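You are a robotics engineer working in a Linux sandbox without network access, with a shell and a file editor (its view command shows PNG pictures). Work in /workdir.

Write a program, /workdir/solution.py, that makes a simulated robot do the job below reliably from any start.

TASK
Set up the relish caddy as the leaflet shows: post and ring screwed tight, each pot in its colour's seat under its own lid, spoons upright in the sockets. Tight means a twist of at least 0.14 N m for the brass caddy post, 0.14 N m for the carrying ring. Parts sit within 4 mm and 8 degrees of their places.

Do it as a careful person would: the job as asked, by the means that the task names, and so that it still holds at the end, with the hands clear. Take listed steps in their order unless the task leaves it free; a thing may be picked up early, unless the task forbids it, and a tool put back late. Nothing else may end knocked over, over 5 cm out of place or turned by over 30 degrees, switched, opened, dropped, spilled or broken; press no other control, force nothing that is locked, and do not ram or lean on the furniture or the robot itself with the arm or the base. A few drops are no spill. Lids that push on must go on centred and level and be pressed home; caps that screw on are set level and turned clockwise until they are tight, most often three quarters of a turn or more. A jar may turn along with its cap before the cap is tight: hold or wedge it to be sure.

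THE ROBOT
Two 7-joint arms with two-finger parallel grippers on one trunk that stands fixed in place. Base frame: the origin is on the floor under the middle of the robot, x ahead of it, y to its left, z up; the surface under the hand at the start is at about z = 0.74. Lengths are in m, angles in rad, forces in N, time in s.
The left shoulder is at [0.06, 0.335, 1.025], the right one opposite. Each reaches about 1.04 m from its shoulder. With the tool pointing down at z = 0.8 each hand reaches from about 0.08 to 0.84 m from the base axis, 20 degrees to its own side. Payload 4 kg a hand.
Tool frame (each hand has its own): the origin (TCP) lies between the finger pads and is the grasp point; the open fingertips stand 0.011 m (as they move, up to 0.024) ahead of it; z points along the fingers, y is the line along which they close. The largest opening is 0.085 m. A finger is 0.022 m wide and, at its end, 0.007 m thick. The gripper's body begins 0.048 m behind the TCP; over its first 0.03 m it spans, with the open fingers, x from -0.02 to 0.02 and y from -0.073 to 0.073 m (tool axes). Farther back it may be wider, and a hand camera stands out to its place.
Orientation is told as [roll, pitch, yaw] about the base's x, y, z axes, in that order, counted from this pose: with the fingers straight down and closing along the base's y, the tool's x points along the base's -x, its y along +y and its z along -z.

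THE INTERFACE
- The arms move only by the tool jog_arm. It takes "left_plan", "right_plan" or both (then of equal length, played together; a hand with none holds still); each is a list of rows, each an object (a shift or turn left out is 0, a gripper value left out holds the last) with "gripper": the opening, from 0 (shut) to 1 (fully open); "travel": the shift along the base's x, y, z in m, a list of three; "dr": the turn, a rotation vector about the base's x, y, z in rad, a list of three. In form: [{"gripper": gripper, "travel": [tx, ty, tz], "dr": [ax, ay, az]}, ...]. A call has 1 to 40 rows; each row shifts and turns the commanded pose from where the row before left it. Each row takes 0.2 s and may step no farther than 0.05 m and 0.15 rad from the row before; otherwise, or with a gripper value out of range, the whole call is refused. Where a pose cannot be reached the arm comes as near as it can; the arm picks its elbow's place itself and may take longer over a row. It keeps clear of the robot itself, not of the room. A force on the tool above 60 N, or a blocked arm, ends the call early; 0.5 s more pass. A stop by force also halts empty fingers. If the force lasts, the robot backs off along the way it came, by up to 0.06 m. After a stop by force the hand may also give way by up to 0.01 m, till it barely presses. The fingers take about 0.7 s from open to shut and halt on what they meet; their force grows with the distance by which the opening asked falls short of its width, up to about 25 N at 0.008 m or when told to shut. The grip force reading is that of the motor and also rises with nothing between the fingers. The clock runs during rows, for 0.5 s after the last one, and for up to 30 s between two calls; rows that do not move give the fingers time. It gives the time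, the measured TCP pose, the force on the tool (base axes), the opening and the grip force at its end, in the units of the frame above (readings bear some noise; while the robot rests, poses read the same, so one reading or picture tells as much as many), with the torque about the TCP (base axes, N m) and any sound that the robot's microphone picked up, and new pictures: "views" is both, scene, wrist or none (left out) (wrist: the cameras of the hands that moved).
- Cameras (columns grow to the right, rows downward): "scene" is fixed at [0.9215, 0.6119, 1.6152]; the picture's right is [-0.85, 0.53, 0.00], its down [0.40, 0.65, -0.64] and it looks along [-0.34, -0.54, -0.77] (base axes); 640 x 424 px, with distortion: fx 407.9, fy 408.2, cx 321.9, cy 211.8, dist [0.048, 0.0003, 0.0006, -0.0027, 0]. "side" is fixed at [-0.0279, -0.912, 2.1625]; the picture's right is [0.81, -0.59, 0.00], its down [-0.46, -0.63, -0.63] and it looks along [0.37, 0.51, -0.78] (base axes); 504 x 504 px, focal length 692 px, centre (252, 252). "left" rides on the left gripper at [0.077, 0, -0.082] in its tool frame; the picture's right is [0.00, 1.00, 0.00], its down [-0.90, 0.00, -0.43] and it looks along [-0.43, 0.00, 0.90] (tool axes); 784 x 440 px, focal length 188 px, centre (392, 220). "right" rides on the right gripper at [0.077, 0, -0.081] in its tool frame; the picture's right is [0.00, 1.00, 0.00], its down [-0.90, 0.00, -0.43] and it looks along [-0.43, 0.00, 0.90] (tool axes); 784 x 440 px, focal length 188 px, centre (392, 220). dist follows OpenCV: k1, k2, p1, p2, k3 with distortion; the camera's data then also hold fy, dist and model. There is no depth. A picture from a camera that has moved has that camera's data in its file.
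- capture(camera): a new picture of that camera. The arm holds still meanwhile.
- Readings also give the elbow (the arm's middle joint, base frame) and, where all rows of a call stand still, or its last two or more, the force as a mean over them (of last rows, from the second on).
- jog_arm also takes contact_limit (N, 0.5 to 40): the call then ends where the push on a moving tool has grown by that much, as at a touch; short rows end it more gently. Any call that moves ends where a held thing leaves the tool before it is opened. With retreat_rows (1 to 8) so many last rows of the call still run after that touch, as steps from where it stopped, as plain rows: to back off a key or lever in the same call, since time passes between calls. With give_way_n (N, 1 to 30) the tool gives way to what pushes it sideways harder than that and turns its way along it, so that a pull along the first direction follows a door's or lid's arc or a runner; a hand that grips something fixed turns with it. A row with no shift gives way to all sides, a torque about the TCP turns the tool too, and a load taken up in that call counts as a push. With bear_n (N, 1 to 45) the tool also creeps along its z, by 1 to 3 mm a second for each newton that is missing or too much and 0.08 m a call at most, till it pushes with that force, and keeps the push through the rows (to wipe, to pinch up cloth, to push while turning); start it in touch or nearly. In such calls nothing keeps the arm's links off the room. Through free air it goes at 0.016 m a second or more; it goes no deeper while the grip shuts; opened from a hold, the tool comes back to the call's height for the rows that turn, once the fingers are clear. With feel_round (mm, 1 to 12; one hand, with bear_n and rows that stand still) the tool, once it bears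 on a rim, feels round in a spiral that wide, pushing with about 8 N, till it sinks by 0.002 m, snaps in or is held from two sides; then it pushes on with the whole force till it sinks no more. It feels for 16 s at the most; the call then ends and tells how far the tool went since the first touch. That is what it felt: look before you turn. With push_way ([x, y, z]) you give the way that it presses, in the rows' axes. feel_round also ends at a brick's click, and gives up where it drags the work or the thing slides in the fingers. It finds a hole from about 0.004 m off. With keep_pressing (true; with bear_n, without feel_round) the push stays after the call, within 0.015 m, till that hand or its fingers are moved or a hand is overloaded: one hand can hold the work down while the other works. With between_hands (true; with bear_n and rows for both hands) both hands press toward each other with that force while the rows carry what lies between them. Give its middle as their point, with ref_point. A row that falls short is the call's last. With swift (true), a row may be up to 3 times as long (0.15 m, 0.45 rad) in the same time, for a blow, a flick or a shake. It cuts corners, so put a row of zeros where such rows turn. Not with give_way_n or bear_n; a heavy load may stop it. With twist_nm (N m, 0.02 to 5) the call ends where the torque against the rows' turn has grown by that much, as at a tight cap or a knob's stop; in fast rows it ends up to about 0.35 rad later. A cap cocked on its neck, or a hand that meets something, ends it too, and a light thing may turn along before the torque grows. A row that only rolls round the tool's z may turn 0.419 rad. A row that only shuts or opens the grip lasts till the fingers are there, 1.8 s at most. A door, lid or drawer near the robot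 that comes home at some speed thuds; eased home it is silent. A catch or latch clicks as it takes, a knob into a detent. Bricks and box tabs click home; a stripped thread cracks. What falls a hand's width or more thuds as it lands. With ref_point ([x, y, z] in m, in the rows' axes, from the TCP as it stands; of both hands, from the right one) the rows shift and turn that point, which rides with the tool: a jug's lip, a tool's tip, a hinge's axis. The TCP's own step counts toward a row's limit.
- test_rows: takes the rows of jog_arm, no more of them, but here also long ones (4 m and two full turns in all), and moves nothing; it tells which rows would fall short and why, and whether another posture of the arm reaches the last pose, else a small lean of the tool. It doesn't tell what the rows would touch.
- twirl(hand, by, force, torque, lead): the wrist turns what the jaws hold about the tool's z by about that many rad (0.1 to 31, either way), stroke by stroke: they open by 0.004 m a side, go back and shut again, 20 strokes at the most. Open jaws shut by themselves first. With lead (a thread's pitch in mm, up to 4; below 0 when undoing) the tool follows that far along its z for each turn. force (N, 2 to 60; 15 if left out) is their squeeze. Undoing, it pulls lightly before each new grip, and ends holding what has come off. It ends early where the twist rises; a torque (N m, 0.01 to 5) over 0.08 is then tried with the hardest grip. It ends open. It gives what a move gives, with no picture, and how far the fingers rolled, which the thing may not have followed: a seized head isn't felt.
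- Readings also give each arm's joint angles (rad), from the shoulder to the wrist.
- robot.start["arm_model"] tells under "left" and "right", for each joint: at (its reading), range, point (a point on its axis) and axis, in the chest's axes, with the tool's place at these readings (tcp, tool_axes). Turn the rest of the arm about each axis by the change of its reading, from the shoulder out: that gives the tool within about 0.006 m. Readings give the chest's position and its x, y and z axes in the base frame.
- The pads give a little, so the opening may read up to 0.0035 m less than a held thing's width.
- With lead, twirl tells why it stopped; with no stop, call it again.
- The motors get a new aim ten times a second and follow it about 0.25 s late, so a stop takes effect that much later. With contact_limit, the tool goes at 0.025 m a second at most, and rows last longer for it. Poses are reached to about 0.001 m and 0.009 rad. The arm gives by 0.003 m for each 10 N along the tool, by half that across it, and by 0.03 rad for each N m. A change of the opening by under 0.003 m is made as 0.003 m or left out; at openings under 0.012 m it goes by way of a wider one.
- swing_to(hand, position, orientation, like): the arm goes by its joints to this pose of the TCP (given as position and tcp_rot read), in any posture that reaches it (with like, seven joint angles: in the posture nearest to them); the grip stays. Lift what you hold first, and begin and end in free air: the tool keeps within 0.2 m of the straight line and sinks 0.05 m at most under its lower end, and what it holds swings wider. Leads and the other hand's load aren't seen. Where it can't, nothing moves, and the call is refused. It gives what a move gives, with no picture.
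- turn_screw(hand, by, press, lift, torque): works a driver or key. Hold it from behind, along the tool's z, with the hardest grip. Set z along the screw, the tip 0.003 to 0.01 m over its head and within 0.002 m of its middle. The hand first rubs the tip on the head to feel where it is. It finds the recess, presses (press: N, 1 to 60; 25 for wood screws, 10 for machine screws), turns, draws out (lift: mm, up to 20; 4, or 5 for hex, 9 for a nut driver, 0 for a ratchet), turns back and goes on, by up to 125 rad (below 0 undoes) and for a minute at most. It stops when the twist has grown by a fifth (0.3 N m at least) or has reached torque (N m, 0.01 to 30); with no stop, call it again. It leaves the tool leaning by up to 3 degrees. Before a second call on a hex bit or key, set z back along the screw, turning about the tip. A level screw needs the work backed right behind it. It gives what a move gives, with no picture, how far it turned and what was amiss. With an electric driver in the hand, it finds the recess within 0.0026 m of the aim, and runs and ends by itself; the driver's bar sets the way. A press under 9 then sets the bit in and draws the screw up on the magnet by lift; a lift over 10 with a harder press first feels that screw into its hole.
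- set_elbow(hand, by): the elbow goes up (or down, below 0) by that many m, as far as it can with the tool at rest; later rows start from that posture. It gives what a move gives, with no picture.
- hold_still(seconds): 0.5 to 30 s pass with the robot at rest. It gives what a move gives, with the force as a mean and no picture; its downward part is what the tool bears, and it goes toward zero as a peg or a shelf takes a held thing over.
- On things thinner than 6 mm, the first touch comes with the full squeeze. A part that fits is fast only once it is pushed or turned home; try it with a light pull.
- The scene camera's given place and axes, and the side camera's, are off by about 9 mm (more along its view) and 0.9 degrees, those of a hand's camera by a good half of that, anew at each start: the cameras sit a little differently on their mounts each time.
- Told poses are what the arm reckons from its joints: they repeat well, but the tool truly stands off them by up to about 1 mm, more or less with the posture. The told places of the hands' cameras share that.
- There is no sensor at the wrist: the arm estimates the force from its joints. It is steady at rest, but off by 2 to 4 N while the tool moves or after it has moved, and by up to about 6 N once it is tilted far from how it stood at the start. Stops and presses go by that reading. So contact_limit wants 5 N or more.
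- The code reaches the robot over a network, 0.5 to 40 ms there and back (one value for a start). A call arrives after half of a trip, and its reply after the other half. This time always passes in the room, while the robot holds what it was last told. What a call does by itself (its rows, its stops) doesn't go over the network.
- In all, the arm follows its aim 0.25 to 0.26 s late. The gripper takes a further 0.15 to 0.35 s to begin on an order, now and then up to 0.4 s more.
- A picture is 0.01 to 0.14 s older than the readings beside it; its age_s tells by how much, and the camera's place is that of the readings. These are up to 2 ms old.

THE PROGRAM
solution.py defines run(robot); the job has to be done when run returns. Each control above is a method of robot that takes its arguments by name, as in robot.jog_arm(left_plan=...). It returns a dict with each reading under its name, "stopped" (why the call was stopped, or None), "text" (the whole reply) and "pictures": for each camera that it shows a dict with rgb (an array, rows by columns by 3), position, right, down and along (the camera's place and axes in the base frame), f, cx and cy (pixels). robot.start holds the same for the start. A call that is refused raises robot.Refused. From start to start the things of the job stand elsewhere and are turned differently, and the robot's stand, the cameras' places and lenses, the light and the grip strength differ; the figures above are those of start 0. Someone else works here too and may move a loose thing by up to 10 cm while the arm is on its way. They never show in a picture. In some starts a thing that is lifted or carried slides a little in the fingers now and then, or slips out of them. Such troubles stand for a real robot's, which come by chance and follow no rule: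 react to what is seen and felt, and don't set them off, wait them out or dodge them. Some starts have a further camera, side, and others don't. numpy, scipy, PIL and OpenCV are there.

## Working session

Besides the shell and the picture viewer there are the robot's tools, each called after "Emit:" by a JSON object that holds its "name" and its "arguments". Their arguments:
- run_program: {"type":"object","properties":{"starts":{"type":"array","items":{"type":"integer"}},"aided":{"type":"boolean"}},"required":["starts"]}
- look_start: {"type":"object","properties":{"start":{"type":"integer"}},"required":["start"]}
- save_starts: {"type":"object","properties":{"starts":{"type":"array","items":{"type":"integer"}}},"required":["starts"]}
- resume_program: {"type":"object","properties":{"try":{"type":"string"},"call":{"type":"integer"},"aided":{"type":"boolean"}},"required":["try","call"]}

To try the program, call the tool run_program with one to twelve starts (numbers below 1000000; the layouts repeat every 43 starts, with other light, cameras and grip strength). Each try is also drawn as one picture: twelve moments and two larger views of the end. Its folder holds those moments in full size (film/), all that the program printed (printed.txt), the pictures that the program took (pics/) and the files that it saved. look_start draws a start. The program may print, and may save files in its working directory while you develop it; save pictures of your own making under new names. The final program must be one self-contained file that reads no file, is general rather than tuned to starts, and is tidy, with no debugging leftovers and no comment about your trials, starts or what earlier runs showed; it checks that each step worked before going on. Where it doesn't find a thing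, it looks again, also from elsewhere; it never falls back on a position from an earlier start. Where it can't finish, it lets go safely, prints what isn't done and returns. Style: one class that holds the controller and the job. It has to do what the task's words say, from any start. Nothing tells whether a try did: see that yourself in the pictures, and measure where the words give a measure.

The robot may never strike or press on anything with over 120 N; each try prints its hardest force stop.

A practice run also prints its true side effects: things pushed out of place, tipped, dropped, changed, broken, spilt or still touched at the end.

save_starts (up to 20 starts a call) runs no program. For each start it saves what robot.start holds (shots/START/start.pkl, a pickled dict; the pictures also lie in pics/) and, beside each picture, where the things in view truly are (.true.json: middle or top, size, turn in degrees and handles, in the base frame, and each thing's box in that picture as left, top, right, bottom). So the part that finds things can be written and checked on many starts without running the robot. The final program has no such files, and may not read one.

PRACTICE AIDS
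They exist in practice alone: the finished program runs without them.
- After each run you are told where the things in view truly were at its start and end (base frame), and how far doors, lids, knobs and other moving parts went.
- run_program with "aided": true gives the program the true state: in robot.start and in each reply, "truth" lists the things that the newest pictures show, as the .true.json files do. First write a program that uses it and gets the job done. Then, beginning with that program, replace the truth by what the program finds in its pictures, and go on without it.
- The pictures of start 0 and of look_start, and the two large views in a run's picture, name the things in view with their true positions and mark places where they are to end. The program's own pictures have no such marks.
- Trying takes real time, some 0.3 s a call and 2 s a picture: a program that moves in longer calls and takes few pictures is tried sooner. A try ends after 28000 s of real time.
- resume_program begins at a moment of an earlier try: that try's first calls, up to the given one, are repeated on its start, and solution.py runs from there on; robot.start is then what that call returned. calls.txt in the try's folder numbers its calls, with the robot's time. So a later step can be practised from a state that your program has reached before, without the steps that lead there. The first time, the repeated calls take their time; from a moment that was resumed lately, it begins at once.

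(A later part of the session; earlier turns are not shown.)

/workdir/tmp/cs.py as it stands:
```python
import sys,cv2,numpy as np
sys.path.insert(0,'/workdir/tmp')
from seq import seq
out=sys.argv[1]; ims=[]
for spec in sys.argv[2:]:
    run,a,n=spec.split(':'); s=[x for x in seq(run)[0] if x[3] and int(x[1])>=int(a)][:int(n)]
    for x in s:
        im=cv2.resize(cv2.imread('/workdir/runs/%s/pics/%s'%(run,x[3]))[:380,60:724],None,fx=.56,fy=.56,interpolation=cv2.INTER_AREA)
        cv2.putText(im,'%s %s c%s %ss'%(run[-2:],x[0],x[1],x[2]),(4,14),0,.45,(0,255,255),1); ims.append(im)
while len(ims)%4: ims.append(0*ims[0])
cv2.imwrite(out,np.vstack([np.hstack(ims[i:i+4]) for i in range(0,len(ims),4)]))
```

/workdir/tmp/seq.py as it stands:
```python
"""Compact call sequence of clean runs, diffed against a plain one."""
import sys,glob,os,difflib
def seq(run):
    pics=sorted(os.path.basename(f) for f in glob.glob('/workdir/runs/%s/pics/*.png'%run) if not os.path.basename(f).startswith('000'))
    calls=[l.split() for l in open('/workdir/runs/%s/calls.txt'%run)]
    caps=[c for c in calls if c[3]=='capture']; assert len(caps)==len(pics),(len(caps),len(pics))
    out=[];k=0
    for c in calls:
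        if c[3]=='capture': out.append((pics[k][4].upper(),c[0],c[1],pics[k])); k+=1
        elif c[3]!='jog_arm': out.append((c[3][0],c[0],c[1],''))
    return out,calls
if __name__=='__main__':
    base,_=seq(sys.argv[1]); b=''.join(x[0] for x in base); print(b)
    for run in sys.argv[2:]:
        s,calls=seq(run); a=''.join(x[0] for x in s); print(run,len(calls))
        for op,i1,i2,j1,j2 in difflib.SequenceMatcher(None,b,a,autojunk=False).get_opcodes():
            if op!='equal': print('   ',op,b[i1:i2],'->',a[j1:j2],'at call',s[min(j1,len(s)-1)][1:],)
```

View /workdir/tmp/a.png

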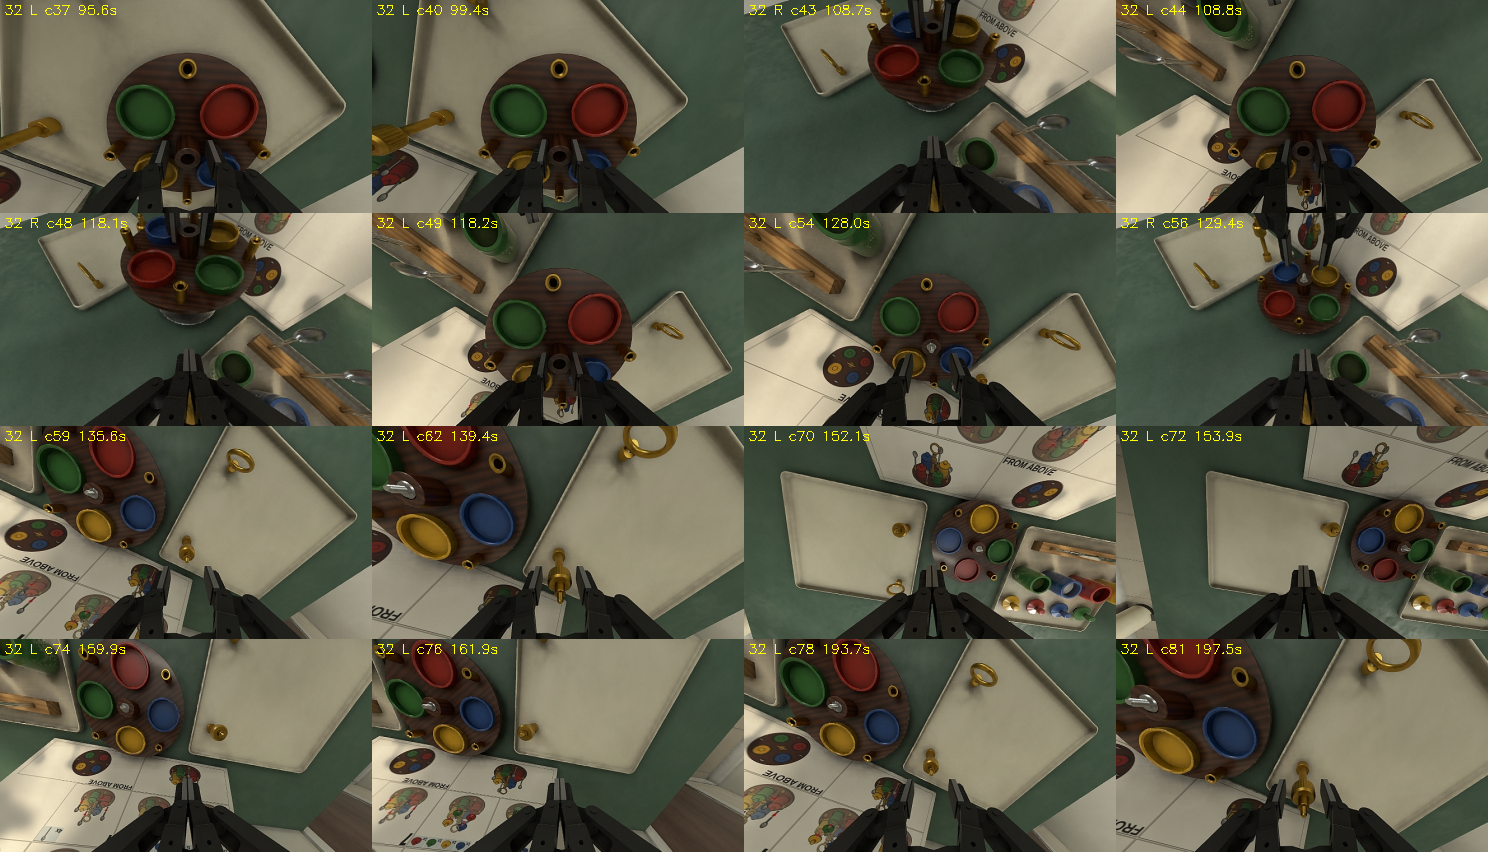

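View /workdir/tmp/b.png

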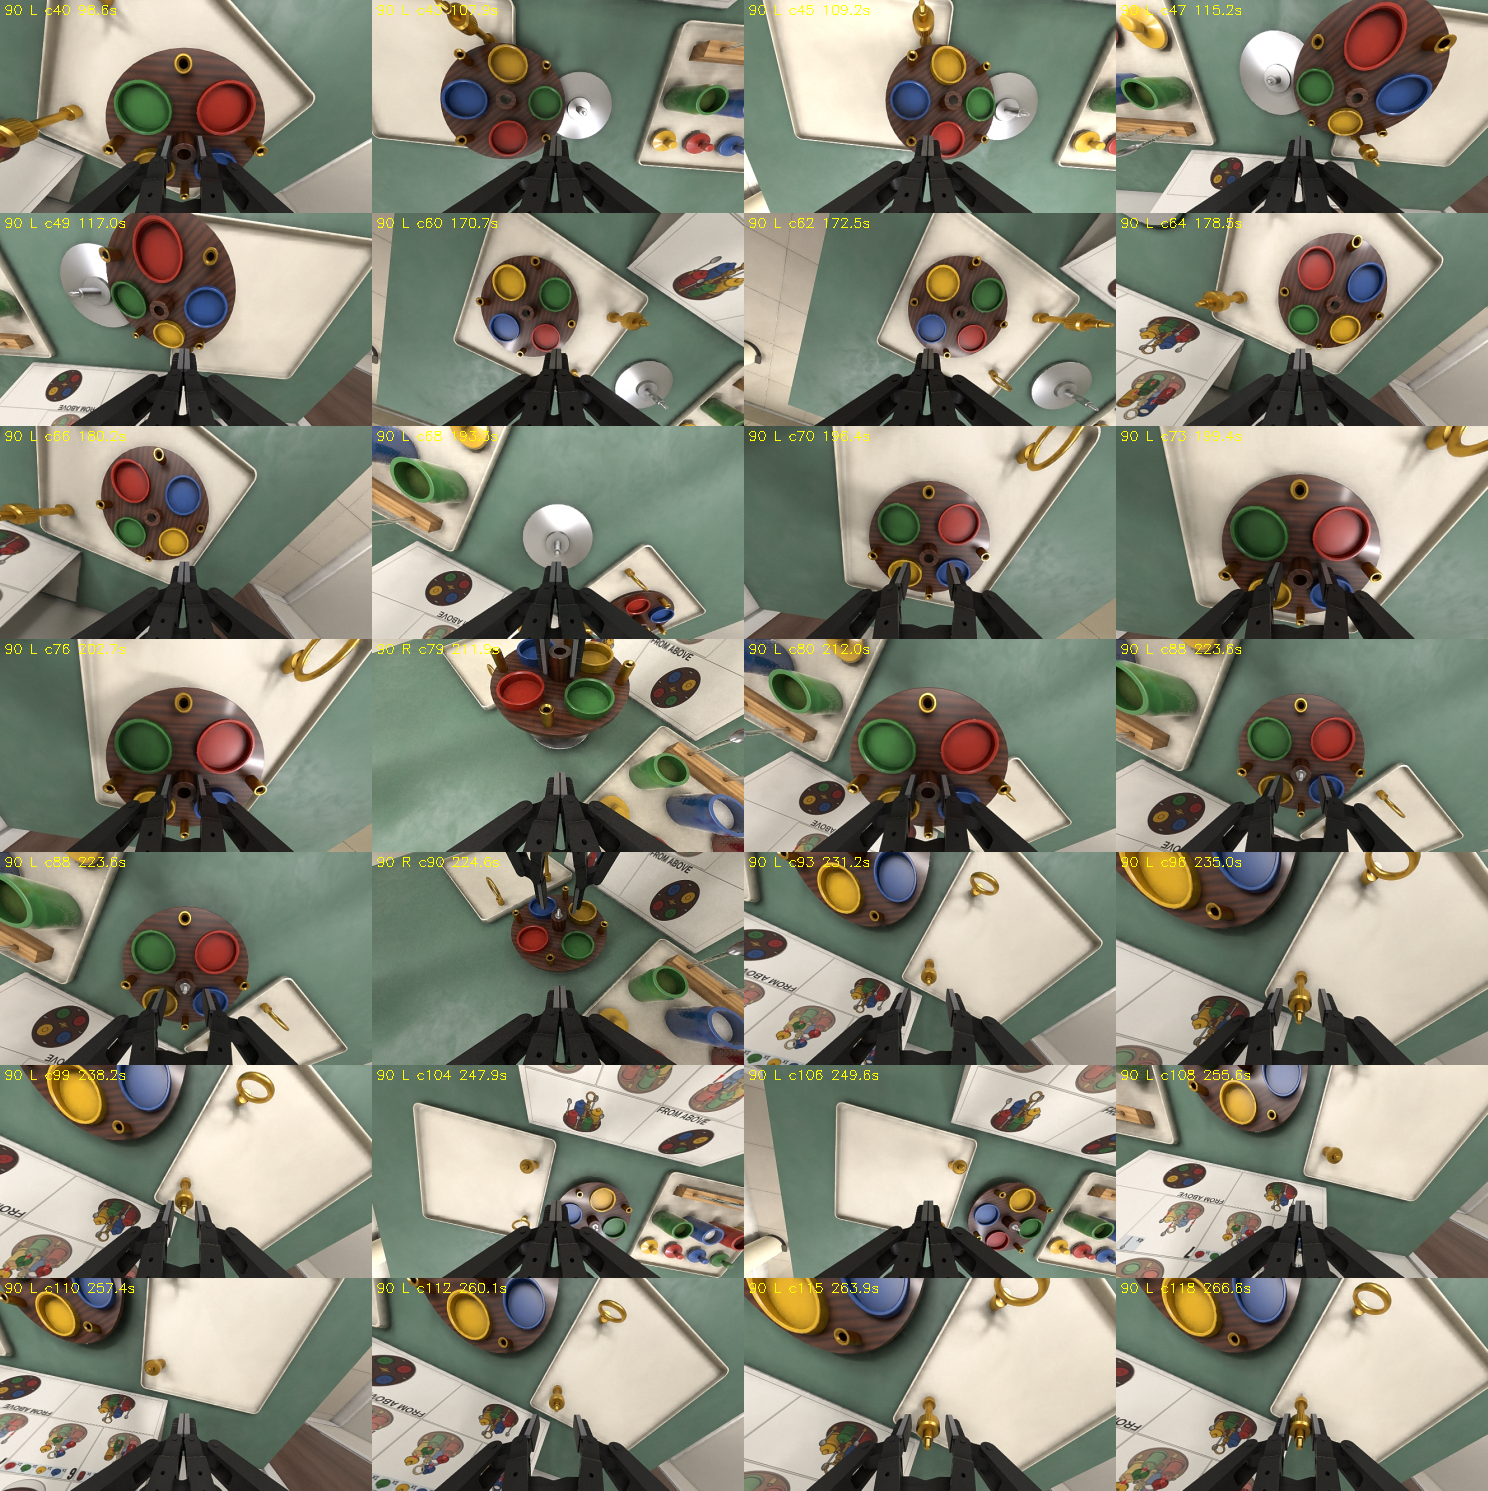

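View /workdir/tmp/c.png

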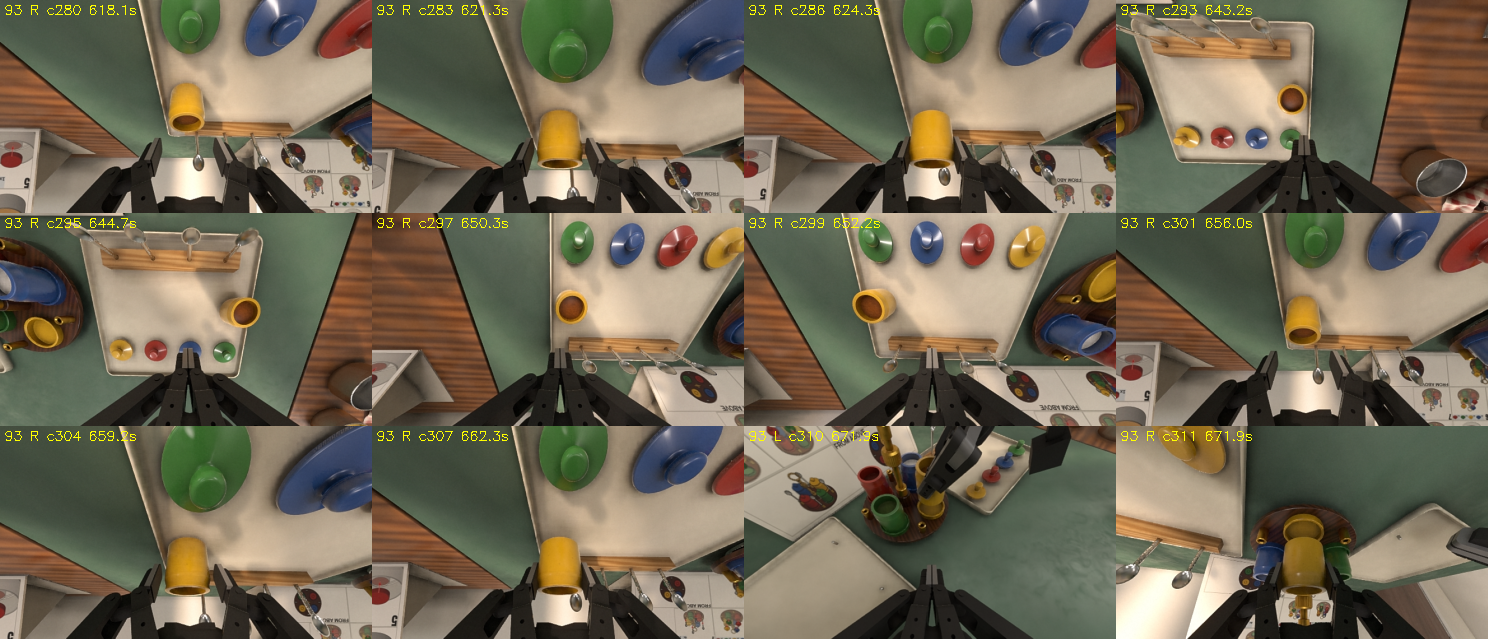

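Emit:
{"name": "run_program", "arguments": {"starts": [94,181,96,97,98,99,143,101,102,146,104]}}

```text
start 94: the program ran to its end; ended at 1051 s after 546 calls; force stops 0; side effects: none; picture: runs/042_start94/film.png
truly, at the start (base frame, m): caddy foot middle [0.581, 0.195, 0.773], turned 88.0 degrees; caddy turntable middle [0.609, 0.538, 0.761], turned -51.0 degrees; red relish pot middle [0.627, -0.106, 0.771], turned -93.0 degrees; red pot lid middle [0.541, -0.025, 0.759], turned -93.0 degrees; green relish pot middle [0.636, 0.046, 0.771], turned -93.0 degrees; green pot lid middle [0.533, -0.176, 0.759], turned -93.0 degrees; yellow relish pot middle [0.623, -0.181, 0.771], turned -93.0 degrees; yellow pot lid middle [0.546, 0.051, 0.759], turned -93.0 degrees; blue relish pot middle [0.631, -0.03, 0.771], turned -93.0 degrees; blue pot lid middle [0.537, -0.1, 0.759], turned -93.0 degrees; relish spoon middle [0.716, 0.018, 0.793], turned -93.0 degrees; relish spoon middle [0.713, -0.042, 0.793], turned -93.0 degrees; relish spoon middle [0.71, -0.102, 0.793], turned -93.0 degrees; relish spoon middle [0.706, -0.162, 0.793], turned -93.0 degrees; brass caddy post middle [0.694, 0.393, 0.791], turned -86.0 degrees; carrying ring middle [0.544, 0.383, 0.771], turned -86.0 degrees
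truly, at the end (base frame, m): caddy foot middle [0.582, 0.214, 0.773], turned 82.0 degrees; caddy turntable middle [0.582, 0.214, 0.777], turned 165.0 degrees; red relish pot middle [0.634, 0.243, 0.795], turned 112.0 degrees; red pot lid middle [0.635, 0.242, 0.831], turned 113.0 degrees; green relish pot middle [0.553, 0.266, 0.795], turned -159.0 degrees; green pot lid middle [0.554, 0.266, 0.831], turned -160.0 degrees; yellow relish pot middle [0.529, 0.184, 0.795], turned -63.0 degrees; yellow pot lid middle [0.53, 0.185, 0.831], turned -62.0 degrees; blue relish pot middle [0.611, 0.161, 0.795], turned 27.0 degrees; blue pot lid middle [0.611, 0.161, 0.831], turned 27.0 degrees; relish spoon middle [0.5, 0.232, 0.817], turned -139.0 degrees; relish spoon middle [0.6, 0.296, 0.817], turned 131.0 degrees; relish spoon middle [0.665, 0.195, 0.817], turned 41.0 degrees; relish spoon middle [0.561, 0.132, 0.817], turned -41.0 degrees; brass caddy post middle [0.582, 0.214, 0.843], turned 169.0 degrees; carrying ring middle [0.582, 0.214, 0.909], turned 105.0 degrees
The caddy is set up.

start 181: the program ran to its end; ended at 1028 s after 542 calls; force stops 0; side effects: none; picture: runs/042_start181/film.png
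truly, at the start (base frame, m): caddy foot middle [0.536, 0.142, 0.773], turned 0.0 degrees; caddy turntable middle [0.613, 0.47, 0.761], turned -56.0 degrees; red relish pot middle [0.627, -0.209, 0.771], turned -89.0 degrees; red pot lid middle [0.536, -0.135, 0.759], turned -89.0 degrees; green relish pot middle [0.624, -0.057, 0.771], turned -89.0 degrees; green pot lid middle [0.539, -0.287, 0.759], turned -89.0 degrees; yellow relish pot middle [0.629, -0.285, 0.771], turned -89.0 degrees; yellow pot lid middle [0.534, -0.059, 0.759], turned -89.0 degrees; blue relish pot middle [0.626, -0.133, 0.771], turned -89.0 degrees; blue pot lid middle [0.537, -0.211, 0.759], turned -89.0 degrees; relish spoon middle [0.707, -0.079, 0.793], turned -89.0 degrees; relish spoon middle [0.708, -0.139, 0.793], turned -89.0 degrees; relish spoon middle [0.709, -0.199, 0.793], turned -89.0 degrees; relish spoon middle [0.71, -0.259, 0.793], turned -89.0 degrees; brass caddy post middle [0.686, 0.319, 0.791], turned -91.0 degrees; carrying ring middle [0.536, 0.321, 0.771], turned -91.0 degrees
truly, at the end (base frame, m): caddy foot middle [0.536, 0.142, 0.773], turned 0.0 degrees; caddy turntable middle [0.536, 0.142, 0.777], turned 164.0 degrees; red relish pot middle [0.59, 0.171, 0.795], turned 117.0 degrees; red pot lid middle [0.591, 0.17, 0.831], turned 118.0 degrees; green relish pot middle [0.508, 0.195, 0.795], turned -154.0 degrees; green pot lid middle [0.509, 0.195, 0.831], turned -154.0 degrees; yellow relish pot middle [0.483, 0.113, 0.795], turned -60.0 degrees; yellow pot lid middle [0.484, 0.114, 0.831], turned -59.0 degrees; blue relish pot middle [0.565, 0.089, 0.795], turned 28.0 degrees; blue pot lid middle [0.565, 0.088, 0.831], turned 30.0 degrees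; relish spoon middle [0.453, 0.164, 0.817], turned -139.0 degrees; relish spoon middle [0.556, 0.222, 0.817], turned 148.0 degrees; relish spoon middle [0.616, 0.122, 0.817], turned 53.0 degrees; relish spoon middle [0.516, 0.061, 0.817], turned -38.0 degrees; brass caddy post middle [0.536, 0.142, 0.843], turned 169.0 degrees; carrying ring middle [0.536, 0.142, 0.909], turned 108.0 degrees
The caddy is set up.

start 96: the program ran to its end; ended at 1017 s after 541 calls; force stops 0; side effects: none; picture: runs/042_start96/film.png
truly, at the start (base frame, m): caddy foot middle [0.67, 0.094, 0.773], turned 53.0 degrees; caddy turntable middle [0.661, 0.444, 0.761], turned -57.0 degrees; red relish pot middle [0.677, -0.229, 0.771], turned -91.0 degrees; red pot lid middle [0.588, -0.152, 0.759], turned -91.0 degrees; green relish pot middle [0.679, -0.077, 0.771], turned -91.0 degrees; green pot lid middle [0.586, -0.304, 0.759], turned -91.0 degrees; yellow relish pot middle [0.676, -0.305, 0.771], turned -91.0 degrees; yellow pot lid middle [0.589, -0.076, 0.759], turned -91.0 degrees; blue relish pot middle [0.678, -0.153, 0.771], turned -91.0 degrees; blue pot lid middle [0.587, -0.228, 0.759], turned -91.0 degrees; relish spoon middle [0.761, -0.102, 0.793], turned -91.0 degrees; relish spoon middle [0.76, -0.162, 0.793], turned -91.0 degrees; relish spoon middle [0.759, -0.222, 0.793], turned -91.0 degrees; relish spoon middle [0.758, -0.282, 0.793], turned -91.0 degrees; brass caddy post middle [0.731, 0.292, 0.791], turned -92.0 degrees; carrying ring middle [0.581, 0.297, 0.771], turned -92.0 degrees
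truly, at the end (base frame, m): caddy foot middle [0.67, 0.094, 0.773], turned 52.0 degrees; caddy turntable middle [0.67, 0.094, 0.777], turned 154.0 degrees; red relish pot middle [0.728, 0.113, 0.795], turned 104.0 degrees; red pot lid middle [0.729, 0.112, 0.831], turned 104.0 degrees; green relish pot middle [0.652, 0.151, 0.795], turned -165.0 degrees; green pot lid middle [0.653, 0.151, 0.831], turned -166.0 degrees; yellow relish pot middle [0.613, 0.076, 0.795], turned -73.0 degrees; yellow pot lid middle [0.613, 0.076, 0.831], turned -73.0 degrees; blue relish pot middle [0.689, 0.036, 0.795], turned 16.0 degrees; blue pot lid middle [0.688, 0.036, 0.831], turned 17.0 degrees; relish spoon middle [0.593, 0.133, 0.817], turned -150.0 degrees; relish spoon middle [0.704, 0.169, 0.817], turned 128.0 degrees; relish spoon middle [0.747, 0.059, 0.817], turned 35.0 degrees; relish spoon middle [0.633, 0.018, 0.817], turned -50.0 degrees; brass caddy post middle [0.67, 0.094, 0.843], turned 167.0 degrees; carrying ring middle [0.67, 0.094, 0.909], turned 108.0 degrees
The caddy is set up.

start 97: the program ran to its end; ended at 1018 s after 530 calls; force stops 0; side effects: none; picture: runs/042_start97/film.png
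truly, at the start (base frame, m): caddy foot middle [0.614, 0.103, 0.773], turned -44.0 degrees; caddy turntable middle [0.647, 0.424, 0.761], turned -48.0 degrees; red relish pot middle [0.683, -0.222, 0.771], turned -90.0 degrees; red pot lid middle [0.592, -0.147, 0.759], turned -90.0 degrees; green relish pot middle [0.681, -0.071, 0.771], turned -90.0 degrees; green pot lid middle [0.593, -0.299, 0.759], turned -90.0 degrees; yellow relish pot middle [0.683, -0.298, 0.771], turned -90.0 degrees; yellow pot lid middle [0.591, -0.071, 0.759], turned -90.0 degrees; blue relish pot middle [0.682, -0.147, 0.771], turned -90.0 degrees; blue pot lid middle [0.593, -0.223, 0.759], turned -90.0 degrees; relish spoon middle [0.764, -0.094, 0.793], turned -90.0 degrees; relish spoon middle [0.764, -0.154, 0.793], turned -90.0 degrees; relish spoon middle [0.765, -0.214, 0.793], turned -90.0 degrees; relish spoon middle [0.765, -0.274, 0.793], turned -90.0 degrees; brass caddy post middle [0.741, 0.285, 0.791], turned -83.0 degrees; carrying ring middle [0.592, 0.266, 0.771], turned -83.0 degrees
truly, at the end (base frame, m): caddy foot middle [0.614, 0.103, 0.773], turned -44.0 degrees; caddy turntable middle [0.614, 0.103, 0.777], turned 156.0 degrees; red relish pot middle [0.671, 0.124, 0.795], turned 109.0 degrees; red pot lid middle [0.671, 0.124, 0.831], turned 110.0 degrees; green relish pot middle [0.593, 0.16, 0.795], turned -142.0 degrees; green pot lid middle [0.594, 0.159, 0.831], turned -162.0 degrees; yellow relish pot middle [0.557, 0.082, 0.795], turned -68.0 degrees; yellow pot lid middle [0.558, 0.082, 0.831], turned -69.0 degrees; blue relish pot middle [0.635, 0.046, 0.795], turned 20.0 degrees; blue pot lid middle [0.634, 0.046, 0.831], turned 26.0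 degrees; relish spoon middle [0.539, 0.134, 0.817], turned -147.0 degrees; relish spoon middle [0.647, 0.181, 0.817], turned 134.0 degrees; relish spoon middle [0.691, 0.07, 0.817], turned 42.0 degrees; relish spoon middle [0.578, 0.027, 0.817], turned -46.0 degrees; brass caddy post middle [0.614, 0.103, 0.843], turned -174.0 degrees; carrying ring middle [0.614, 0.103, 0.909], turned 110.0 degrees
The caddy is set up.

start 98: the program ran to its end; ended at 1027 s after 524 calls; force stops 0; side effects: none; picture: runs/042_start98/film.png
truly, at the start (base frame, m): caddy foot middle [0.647, 0.06, 0.773], turned -171.0 degrees; caddy turntable middle [0.665, 0.404, 0.761], turned -58.0 degrees; red relish pot middle [0.677, -0.262, 0.771], turned -89.0 degrees; red pot lid middle [0.586, -0.187, 0.759], turned -89.0 degrees; green relish pot middle [0.675, -0.11, 0.771], turned -89.0 degrees; green pot lid middle [0.589, -0.339, 0.759], turned -89.0 degrees; yellow relish pot middle [0.679, -0.338, 0.771], turned -89.0 degrees; yellow pot lid middle [0.585, -0.111, 0.759], turned -89.0 degrees; blue relish pot middle [0.676, -0.186, 0.771], turned -89.0 degrees; blue pot lid middle [0.587, -0.263, 0.759], turned -89.0 degrees; relish spoon middle [0.757, -0.132, 0.793], turned -89.0 degrees; relish spoon middle [0.758, -0.192, 0.793], turned -89.0 degrees; relish spoon middle [0.759, -0.252, 0.793], turned -89.0 degrees; relish spoon middle [0.76, -0.312, 0.793], turned -89.0 degrees; brass caddy post middle [0.733, 0.251, 0.791], turned -93.0 degrees; carrying ring middle [0.583, 0.258, 0.771], turned -93.0 degrees
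truly, at the end (base frame, m): caddy foot middle [0.647, 0.061, 0.773], turned -173.0 degrees; caddy turntable middle [0.648, 0.06, 0.777], turned 153.0 degrees; red relish pot middle [0.705, 0.078, 0.795], turned 112.0 degrees; red pot lid middle [0.706, 0.078, 0.831], turned 107.0 degrees; green relish pot middle [0.63, 0.118, 0.795], turned -165.0 degrees; green pot lid middle [0.63, 0.117, 0.831], turned -164.0 degrees; yellow relish pot middle [0.59, 0.042, 0.795], turned -71.0 degrees; yellow pot lid middle [0.591, 0.043, 0.831], turned -70.0 degrees; blue relish pot middle [0.666, 0.003, 0.795], turned 17.0 degrees; blue pot lid middle [0.665, 0.002, 0.831], turned 18.0 degrees; relish spoon middle [0.571, 0.095, 0.817], turned -128.0 degrees; relish spoon middle [0.682, 0.135, 0.817], turned 131.0 degrees; relish spoon middle [0.724, 0.026, 0.817], turned 50.0 degrees; relish spoon middle [0.611, -0.012, 0.817], turned -50.0 degrees; brass caddy post middle [0.647, 0.061, 0.843], turned 165.0 degrees; carrying ring middle [0.647, 0.061, 0.909], turned 106.0 degrees
The caddy is set up.

start 99: the program ran to its end; ended at 1098 s after 593 calls; force stops 0; side effects: none; picture: runs/042_start99/film.png
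truly, at the start (base frame, m): caddy foot middle [0.643, 0.192, 0.773], turned 156.0 degrees; caddy turntable middle [0.639, 0.541, 0.761], turned -49.0 degrees; red relish pot middle [0.68, -0.157, 0.771], turned -89.0 degrees; red pot lid middle [0.589, -0.082, 0.759], turned -89.0 degrees; green relish pot middle [0.679, -0.005, 0.771], turned -89.0 degrees; green pot lid middle [0.591, -0.234, 0.759], turned -89.0 degrees; yellow relish pot middle [0.681, -0.233, 0.771], turned -89.0 degrees; yellow pot lid middle [0.589, -0.006, 0.759], turned -89.0 degrees; blue relish pot middle [0.679, -0.081, 0.771], turned -89.0 degrees; blue pot lid middle [0.59, -0.158, 0.759], turned -89.0 degrees; relish spoon middle [0.761, -0.029, 0.793], turned -89.0 degrees; relish spoon middle [0.762, -0.089, 0.793], turned -89.0 degrees; relish spoon middle [0.762, -0.149, 0.793], turned -89.0 degrees; relish spoon middle [0.763, -0.209, 0.793], turned -89.0 degrees; brass caddy post middle [0.73, 0.4, 0.791], turned -84.0 degrees; carrying ring middle [0.58, 0.384, 0.771], turned -84.0 degrees
truly, at the end (base frame, m): caddy foot middle [0.642, 0.192, 0.773], turned 154.0 degrees; caddy turntable middle [0.643, 0.192, 0.777], turned 161.0 degrees; red relish pot middle [0.697, 0.218, 0.795], turned 114.0 degrees; red pot lid middle [0.698, 0.218, 0.831], turned 114.0 degrees; green relish pot middle [0.617, 0.247, 0.795], turned -156.0 degrees; green pot lid middle [0.618, 0.247, 0.831], turned -157.0 degrees; yellow relish pot middle [0.588, 0.167, 0.795], turned -59.0 degrees; yellow pot lid middle [0.589, 0.167, 0.831], turned -62.0 degrees; blue relish pot middle [0.668, 0.138, 0.795], turned 24.0 degrees; blue pot lid middle [0.668, 0.137, 0.831], turned 27.0 degrees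; relish spoon middle [0.566, 0.221, 0.817], turned -143.0 degrees; relish spoon middle [0.668, 0.274, 0.817], turned 127.0 degrees; relish spoon middle [0.721, 0.162, 0.817], turned 44.0 degrees; relish spoon middle [0.615, 0.113, 0.817], turned -42.0 degrees; brass caddy post middle [0.642, 0.192, 0.843], turned 175.0 degrees; carrying ring middle [0.642, 0.192, 0.909], turned 107.0 degrees
The caddy is set up.

start 143: the program ran to its end; ended at 1071 s after 546 calls; force stops 0; side effects: none; picture: runs/042_start143/film.png
truly, at the start (base frame, m): caddy foot middle [0.537, 0.226, 0.773], turned 35.0 degrees; caddy turntable middle [0.611, 0.575, 0.761], turned -56.0 degrees; red relish pot middle [0.63, -0.098, 0.771], turned -90.0 degrees; red pot lid middle [0.54, -0.022, 0.759], turned -90.0 degrees; green relish pot middle [0.63, 0.054, 0.771], turned -90.0 degrees; green pot lid middle [0.54, -0.174, 0.759], turned -90.0 degrees; yellow relish pot middle [0.63, -0.174, 0.771], turned -90.0 degrees; yellow pot lid middle [0.54, 0.054, 0.759], turned -90.0 degrees; blue relish pot middle [0.63, -0.022, 0.771], turned -90.0 degrees; blue pot lid middle [0.54, -0.098, 0.759], turned -90.0 degrees; relish spoon middle [0.712, 0.03, 0.793], turned -90.0 degrees; relish spoon middle [0.712, -0.03, 0.793], turned -90.0 degrees; relish spoon middle [0.712, -0.09, 0.793], turned -90.0 degrees; relish spoon middle [0.712, -0.15, 0.793], turned -90.0 degrees; brass caddy post middle [0.683, 0.424, 0.791], turned -91.0 degrees; carrying ring middle [0.533, 0.427, 0.771], turned -91.0 degrees
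truly, at the end (base frame, m): caddy foot middle [0.537, 0.226, 0.773], turned 35.0 degrees; caddy turntable middle [0.537, 0.226, 0.777], turned 168.0 degrees; red relish pot middle [0.588, 0.258, 0.795], turned 120.0 degrees; red pot lid middle [0.589, 0.258, 0.831], turned 120.0 degrees; green relish pot middle [0.505, 0.277, 0.795], turned -149.0 degrees; green pot lid middle [0.506, 0.277, 0.831], turned -151.0 degrees; yellow relish pot middle [0.486, 0.194, 0.795], turned -58.0 degrees; yellow pot lid middle [0.486, 0.194, 0.831], turned -57.0 degrees; blue relish pot middle [0.569, 0.175, 0.795], turned 32.0 degrees; blue pot lid middle [0.569, 0.174, 0.831], turned 32.0 degrees; relish spoon middle [0.452, 0.242, 0.817], turned -135.0 degrees; relish spoon middle [0.552, 0.31, 0.817], turned 138.0 degrees; relish spoon middle [0.621, 0.21, 0.817], turned 48.0 degrees; relish spoon middle [0.519, 0.143, 0.817], turned -35.0 degrees; brass caddy post middle [0.537, 0.226, 0.843], turned 169.0 degrees; carrying ring middle [0.537, 0.226, 0.909], turned 110.0 degrees
The caddy is set up.

start 101: the program ran to its end; ended at 1031 s after 544 calls; force stops 0; side effects: none; picture: runs/042_start101/film.png
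truly, at the start (base frame, m): caddy foot middle [0.657, 0.038, 0.773], turned -158.0 degrees; caddy turntable middle [0.584, 0.383, 0.761], turned -44.0 degrees; red relish pot middle [0.63, -0.298, 0.771], turned -90.0 degrees; red pot lid middle [0.54, -0.222, 0.759], turned -90.0 degrees; green relish pot middle [0.63, -0.146, 0.771], turned -90.0 degrees; green pot lid middle [0.54, -0.374, 0.759], turned -90.0 degrees; yellow relish pot middle [0.63, -0.374, 0.771], turned -90.0 degrees; yellow pot lid middle [0.54, -0.146, 0.759], turned -90.0 degrees; blue relish pot middle [0.63, -0.222, 0.771], turned -90.0 degrees; blue pot lid middle [0.54, -0.298, 0.759], turned -90.0 degrees; relish spoon middle [0.712, -0.17, 0.793], turned -90.0 degrees; relish spoon middle [0.712, -0.23, 0.793], turned -90.0 degrees; relish spoon middle [0.712, -0.29, 0.793], turned -90.0 degrees; relish spoon middle [0.712, -0.35, 0.793], turned -90.0 degrees; brass caddy post middle [0.685, 0.25, 0.791], turned -79.0 degrees; carrying ring middle [0.538, 0.222, 0.771], turned -79.0 degrees
truly, at the end (base frame, m): caddy turntable middle [0.657, 0.038, 0.777], turned 151.0 degrees; red relish pot middle [0.716, 0.054, 0.795], turned 103.0 degrees; red pot lid middle [0.716, 0.053, 0.831], turned 103.0 degrees; green relish pot middle [0.642, 0.096, 0.795], turned -159.0 degrees; green pot lid middle [0.643, 0.096, 0.831], turned -168.0 degrees; yellow relish pot middle [0.599, 0.022, 0.795], turned -75.0 degrees; yellow pot lid middle [0.6, 0.023, 0.831], turned -75.0 degrees; blue relish pot middle [0.673, -0.021, 0.795], turned 14.0 degrees; blue pot lid middle [0.672, -0.021, 0.831], turned 15.0 degrees; relish spoon middle [0.583, 0.081, 0.817], turned -153.0 degrees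; relish spoon middle [0.7, 0.11, 0.817], turned 123.0 degrees; relish spoon middle [0.733, -0.001, 0.817], turned 33.0 degrees; relish spoon middle [0.615, -0.037, 0.817], turned -53.0 degrees; brass caddy post middle [0.657, 0.038, 0.843], turned -179.0 degrees; carrying ring middle [0.657, 0.038, 0.909], turned 107.0 degrees; relish tray middle [0.615, -0.26, 0.753], turned -90.0 degrees
The caddy is set up.

start 102: the program ran to its end; ended at 1014 s after 542 calls; force stops 0; side effects: none; picture: runs/042_start102/film.png
truly, at the start (base frame, m): caddy foot middle [0.585, 0.179, 0.773], turned 60.0 degrees; caddy turntable middle [0.613, 0.514, 0.761], turned -54.0 degrees; red relish pot middle [0.634, -0.148, 0.771], turned -89.0 degrees; red pot lid middle [0.543, -0.074, 0.759], turned -89.0 degrees; green relish pot middle [0.632, 0.004, 0.771], turned -89.0 degrees; green pot lid middle [0.545, -0.226, 0.759], turned -89.0 degrees; yellow relish pot middle [0.635, -0.224, 0.771], turned -89.0 degrees; yellow pot lid middle [0.542, 0.002, 0.759], turned -89.0 degrees; blue relish pot middle [0.633, -0.072, 0.771], turned -89.0 degrees; blue pot lid middle [0.544, -0.15, 0.759], turned -89.0 degrees; relish spoon middle [0.714, -0.019, 0.793], turned -89.0 degrees; relish spoon middle [0.715, -0.079, 0.793], turned -89.0 degrees; relish spoon middle [0.716, -0.139, 0.793], turned -89.0 degrees; relish spoon middle [0.717, -0.199, 0.793], turned -89.0 degrees; brass caddy post middle [0.691, 0.366, 0.791], turned -89.0 degrees; carrying ring middle [0.541, 0.362, 0.771], turned -89.0 degrees
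truly, at the end (base frame, m): caddy foot middle [0.584, 0.179, 0.773], turned 55.0 degrees; caddy turntable middle [0.585, 0.179, 0.777], turned 164.0 degrees; red relish pot middle [0.638, 0.208, 0.795], turned 117.0 degrees; red pot lid middle [0.639, 0.207, 0.831], turned 117.0 degrees; green relish pot middle [0.556, 0.232, 0.795], turned -155.0 degrees; green pot lid middle [0.557, 0.232, 0.831], turned -154.0 degrees; yellow relish pot middle [0.531, 0.151, 0.795], turned -59.0 degrees; yellow pot lid middle [0.532, 0.152, 0.831], turned -59.0 degrees; blue relish pot middle [0.613, 0.126, 0.795], turned 29.0 degrees; blue pot lid middle [0.613, 0.125, 0.831], turned 29.0 degrees; relish spoon middle [0.502, 0.205, 0.817], turned -140.0 degrees; relish spoon middle [0.611, 0.259, 0.817], turned 142.0 degrees; relish spoon middle [0.668, 0.155, 0.817], turned 44.0 degrees; relish spoon middle [0.562, 0.099, 0.817], turned -39.0 degrees; brass caddy post middle [0.584, 0.179, 0.843], turned 167.0 degrees; carrying ring middle [0.584, 0.179, 0.909], turned 103.0 degrees
The caddy is set up.

start 146: the program ran to its end; ended at 1062 s after 562 calls; force stops 0; side effects: none; picture: runs/042_start146/film.png
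truly, at the start (base frame, m): caddy foot middle [0.723, 0.068, 0.773], turned -21.0 degrees; caddy turntable middle [0.632, 0.419, 0.761], turned -42.0 degrees; red relish pot middle [0.68, -0.257, 0.771], turned -88.0 degrees; red pot lid middle [0.587, -0.185, 0.759], turned -88.0 degrees; green relish pot middle [0.674, -0.106, 0.771], turned -88.0 degrees; green pot lid middle [0.593, -0.337, 0.759], turned -88.0 degrees; yellow relish pot middle [0.683, -0.333, 0.771], turned -88.0 degrees; yellow pot lid middle [0.584, -0.109, 0.759], turned -88.0 degrees; blue relish pot middle [0.677, -0.182, 0.771], turned -88.0 degrees; blue pot lid middle [0.59, -0.261, 0.759], turned -88.0 degrees; relish spoon middle [0.757, -0.126, 0.793], turned -88.0 degrees; relish spoon middle [0.759, -0.186, 0.793], turned -88.0 degrees; relish spoon middle [0.762, -0.246, 0.793], turned -88.0 degrees; relish spoon middle [0.764, -0.306, 0.793], turned -88.0 degrees; brass caddy post middle [0.738, 0.289, 0.791], turned -77.0 degrees; carrying ring middle [0.592, 0.256, 0.771], turned -77.0 degrees
truly, at the end (base frame, m): caddy foot middle [0.695, 0.085, 0.773], turned -23.0 degrees; caddy turntable middle [0.696, 0.084, 0.777], turned 152.0 degrees; red relish pot middle [0.754, 0.101, 0.795], turned 111.0 degrees; red pot lid middle [0.755, 0.1, 0.831], turned 109.0 degrees; green relish pot middle [0.679, 0.143, 0.795], turned -165.0 degrees; green pot lid middle [0.68, 0.142, 0.831], turned -165.0 degrees; yellow relish pot middle [0.638, 0.068, 0.795], turned -69.0 degrees; yellow pot lid middle [0.639, 0.069, 0.831], turned -69.0 degrees; blue relish pot middle [0.712, 0.026, 0.795], turned 16.0 degrees; blue pot lid middle [0.712, 0.026, 0.831], turned 18.0 degrees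; relish spoon middle [0.619, 0.123, 0.817], turned -152.0 degrees; relish spoon middle [0.734, 0.161, 0.817], turned 118.0 degrees; relish spoon middle [0.772, 0.044, 0.817], turned 39.0 degrees; relish spoon middle [0.654, 0.011, 0.817], turned -49.0 degrees; brass caddy post middle [0.695, 0.085, 0.843], turned -176.0 degrees; carrying ring middle [0.695, 0.085, 0.909], turned 113.0 degrees
The caddy is set up.

start 104: the program ran to its end; ended at 1114 s after 591 calls; force stops 0; side effects: none; picture: runs/042_start104/film.png
truly, at the start (base frame, m): caddy foot middle [0.56, 0.101, 0.773], turned -8.0 degrees; caddy turntable middle [0.584, 0.452, 0.761], turned -42.0 degrees; red relish pot middle [0.626, -0.211, 0.771], turned -90.0 degrees; red pot lid middle [0.536, -0.136, 0.759], turned -90.0 degrees; green relish pot middle [0.625, -0.059, 0.771], turned -90.0 degrees; green pot lid middle [0.536, -0.288, 0.759], turned -90.0 degrees; yellow relish pot middle [0.626, -0.287, 0.771], turned -90.0 degrees; yellow pot lid middle [0.535, -0.06, 0.759], turned -90.0 degrees; blue relish pot middle [0.626, -0.135, 0.771], turned -90.0 degrees; blue pot lid middle [0.536, -0.212, 0.759], turned -90.0 degrees; relish spoon middle [0.708, -0.083, 0.793], turned -90.0 degrees; relish spoon middle [0.708, -0.143, 0.793], turned -90.0 degrees; relish spoon middle [0.708, -0.203, 0.793], turned -90.0 degrees; relish spoon middle [0.708, -0.263, 0.793], turned -90.0 degrees; brass caddy post middle [0.689, 0.321, 0.791], turned -77.0 degrees; carrying ring middle [0.543, 0.289, 0.771], turned -77.0 degrees
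truly, at the end (base frame, m): caddy foot middle [0.489, 0.103, 0.773], turned -1.0 degrees; caddy turntable middle [0.489, 0.103, 0.777], turned 164.0 degrees; red relish pot middle [0.543, 0.132, 0.795], turned 117.0 degrees; red pot lid middle [0.544, 0.131, 0.831], turned 117.0 degrees; green relish pot middle [0.461, 0.156, 0.795], turned -155.0 degrees; green pot lid middle [0.462, 0.156, 0.831], turned -155.0 degrees; yellow relish pot middle [0.437, 0.075, 0.795], turned -59.0 degrees; yellow pot lid middle [0.437, 0.075, 0.831], turned -60.0 degrees; blue relish pot middle [0.518, 0.05, 0.795], turned 28.0 degrees; blue pot lid middle [0.518, 0.049, 0.831], turned 29.0 degrees; relish spoon middle [0.406, 0.127, 0.817], turned -117.0 degrees; relish spoon middle [0.51, 0.187, 0.817], turned 131.0 degrees; relish spoon middle [0.571, 0.083, 0.817], turned 45.0 degrees; relish spoon middle [0.465, 0.021, 0.817], turned -39.0 degrees; brass caddy post middle [0.489, 0.103, 0.843], turned -173.0 degrees; carrying ring middle [0.489, 0.103, 0.909], turned 112.0 degrees
The caddy is set up.
```

```bash
cd /workdir; python3 tmp/seq.py 037_start73 $(cd runs; ls -d 042_*) | tail -n +2; ls runs/042_start104/film; cat tmp/meas.py
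```

```text
042_start101 544
    insert  -> RR at call ('3', '8.5', '004_right.png')
042_start102 542
    insert  -> LR at call ('40', '97.9', '051_left.png')
042_start104 591
    insert  -> LLLLLLLLLLLL at call ('20', '55.1', '027_left.png')
    insert  -> tL at call ('124', '277.5', '')
    insert  -> Lt at call ('189', '448.3', '224_left.png')
    insert  -> s at call ('320', '684.3', '')
    insert  -> LR at call ('541', '1024.0', '591_left.png')
042_start143 546
    insert  -> s at call ('2', '18.1', '')
    insert  -> Lt at call ('93', '255.9', '116_left.png')
    insert  -> R at call ('266', '630.7', '305_right.png')
042_start146 562
    insert  -> LLLLLL at call ('20', '54.5', '026_left.png')
    insert  -> L at call ('129', '294.4', '156_left.png')
    insert  -> RL at call ('236', '535.6', '273_right.png')
042_start181 542
042_start94 546
    insert  -> s at call ('2', '18.8', '')
    insert  -> LLL at call ('22', '73.5', '029_left.png')
042_start96 541
042_start97 530
    insert  -> R at call ('159', '409.0', '192_right.png')
042_start98 524
042_start99 593
    insert  -> sRRRRRRR at call ('182', '449.4', '')
    insert  -> RRRRRRR at call ('222', '515.1', '259_right.png')
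    insert  -> RRRRRRR at call ('397', '784.7', '442_right.png')
00_0s.png
01_50s.png
02_89s.png
03_132s.png
04_203s.png
05_267s.png
06_377s.png
07_476s.png
08_655s.png
09_901s.png
10_1003s.png
11_1114s.png
"""stdin: start | tt x y yaw | red pot, lid, green pot, lid, yellow pot, lid, blue pot, lid | 4 spoons  (mm)"""
import sys,numpy as np
w=lambda a:np.array([np.cos(np.radians(a)),np.sin(np.radians(a))])
for l in sys.stdin:
    v=np.array(l.replace('|',' ').split(),float); c,h=v[1:3],v[3]; P=v[4:20].reshape(4,2,2); S=v[20:].reshape(4,2)
    po=[np.linalg.norm(p[0]-c-60*w(h+a)) for p,a in zip(P,(225,315,45,135))]; li=np.linalg.norm(P[:,0]-P[:,1],axis=1)
    so=[min(np.linalg.norm(s-c-84*w(h+a)) for a in (0,90,180,270)) for s in S]
    print(int(v[0]),'pots<=%.1f lids<=%.1f'%(max(po),max(li)),'spoons',np.round(so,1))
```

View /workdir/runs/042_start104/film.png

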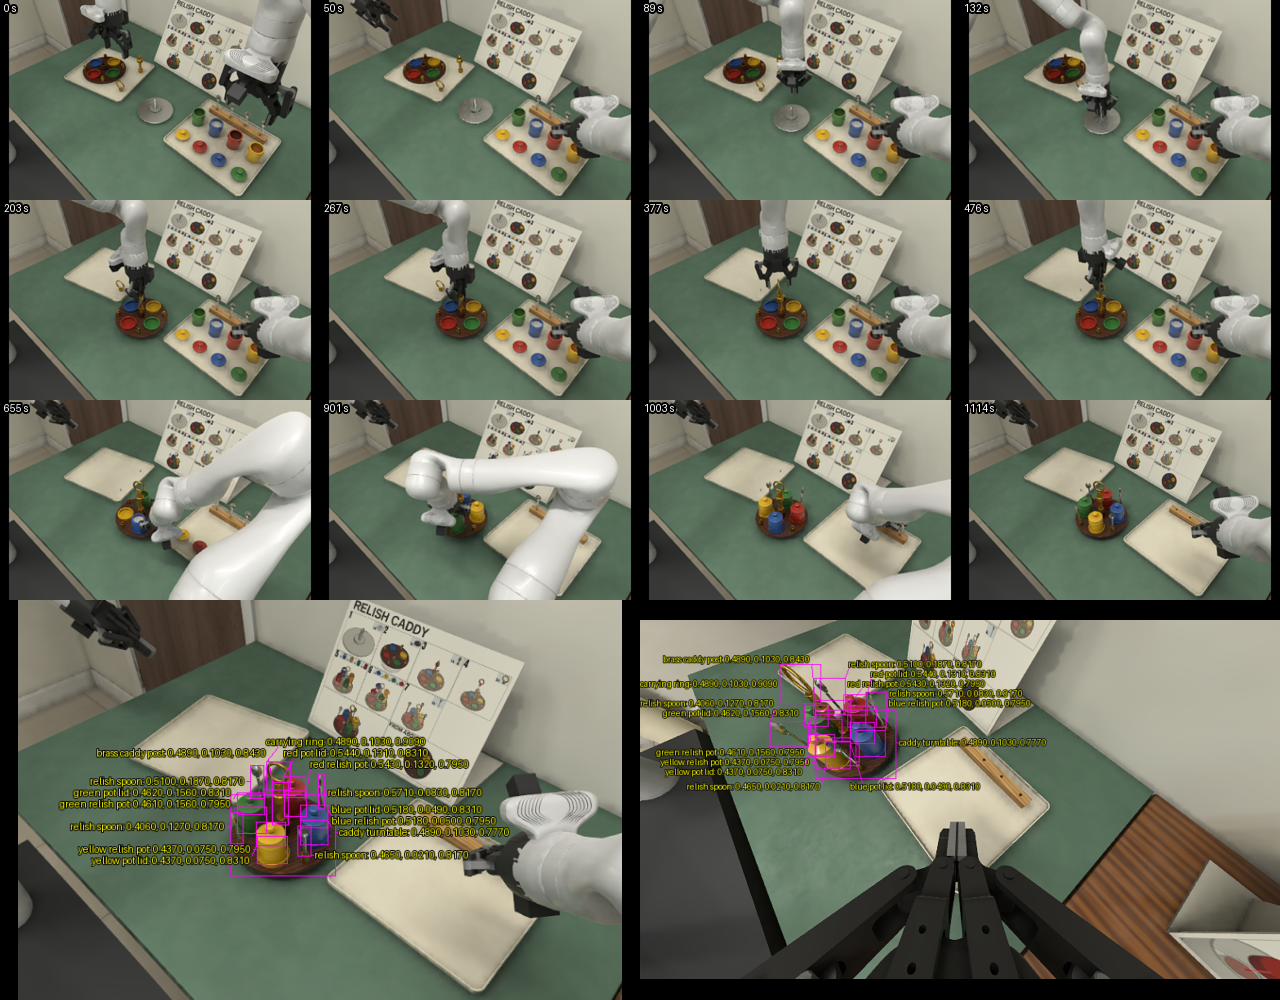

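```bash
cd /workdir; python3 tmp/meas.py <<E
94 | 582 214 165 | 634 243 635 242 553 266 554 266 529 184 530 185 611 161 611 161 | 500 232 600 296 665 195 561 132
181 | 536 142 164 | 590 171 591 170 508 195 509 195 483 113 484 114 565 89 565 88 | 453 164 556 222 616 122 516 61
96 | 670 94 154 | 728 113 729 112 652 151 653 151 613 76 613 76 689 36 688 36 | 593 133 704 169 747 59 633 18
97 | 614 103 156 | 671 124 671 124 593 160 594 159 557 82 558 82 635 46 634 46 | 539 134 647 181 691 70 578 27
98 | 648 60 153 | 705 78 706 78 630 118 630 117 590 42 591 43 666 3 665 2 | 571 95 682 135 724 26 611 -12
99 | 643 192 161 | 697 218 698 218 617 247 618 247 588 167 589 167 668 138 668 137 | 566 221 668 274 721 162 615 113
143 | 537 226 168 | 588 258 589 258 505 277 506 277 486 194 486 194 569 175 569 174 | 452 242 552 310 621 210 519 143
101 | 657 38 151 | 716 54 716 53 642 96 643 96 599 22 600 23 673 -21 672 -21 | 583 81 700 110 733 -1 615 -37
102 | 585 179 164 | 638 208 639 207 556 232 557 232 531 151 532 152 613 126 613 125 | 502 205 611 259 668 155 562 99
146 | 696 84 152 | 754 101 755 100 679 143 680 142 638 68 639 69 712 26 712 26 | 619 123 734 161 772 44 654 11
104 | 489 103 164 | 543 132 544 131 461 156 462 156 437 75 437 75 518 50 518 49 | 406 127 510 187 571 83 465 21
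E
python3 tmp/cs.py tmp/a.png 042_start99:171:8 042_start99:216:8 042_start99:388:8
```

```text
94 pots<=1.4 lids<=1.4 spoons [3.8 3.8 3.3 1.1]
181 pots<=1.5 lids<=1.4 spoons [2.5 3.2 3.2 3.2]
96 pots<=1.6 lids<=1.4 spoons [2.6 2.9 2.4 0.5]
97 pots<=1.1 lids<=1.4 spoons [3.6 1.7 1.2 2. ]
98 pots<=1.1 lids<=1.4 spoons [3.8 4.1 4.3 3.1]
99 pots<=1.7 lids<=1.0 spoons [2.9 3.5 3.  0.8]
143 pots<=1.0 lids<=1.0 spoons [3.2 3.1 2.3 1. ]
101 pots<=1.6 lids<=1.4 spoons [2.3 2.7 3.1 2. ]
102 pots<=1.9 lids<=1.4 spoons [3.6 2.9 2.4 0.8]
146 pots<=1.7 lids<=1.4 spoons [2.9 3.2 1.9 2.8]
104 pots<=1.5 lids<=1.4 spoons [2.4 3.9 3.4 1.5]
```

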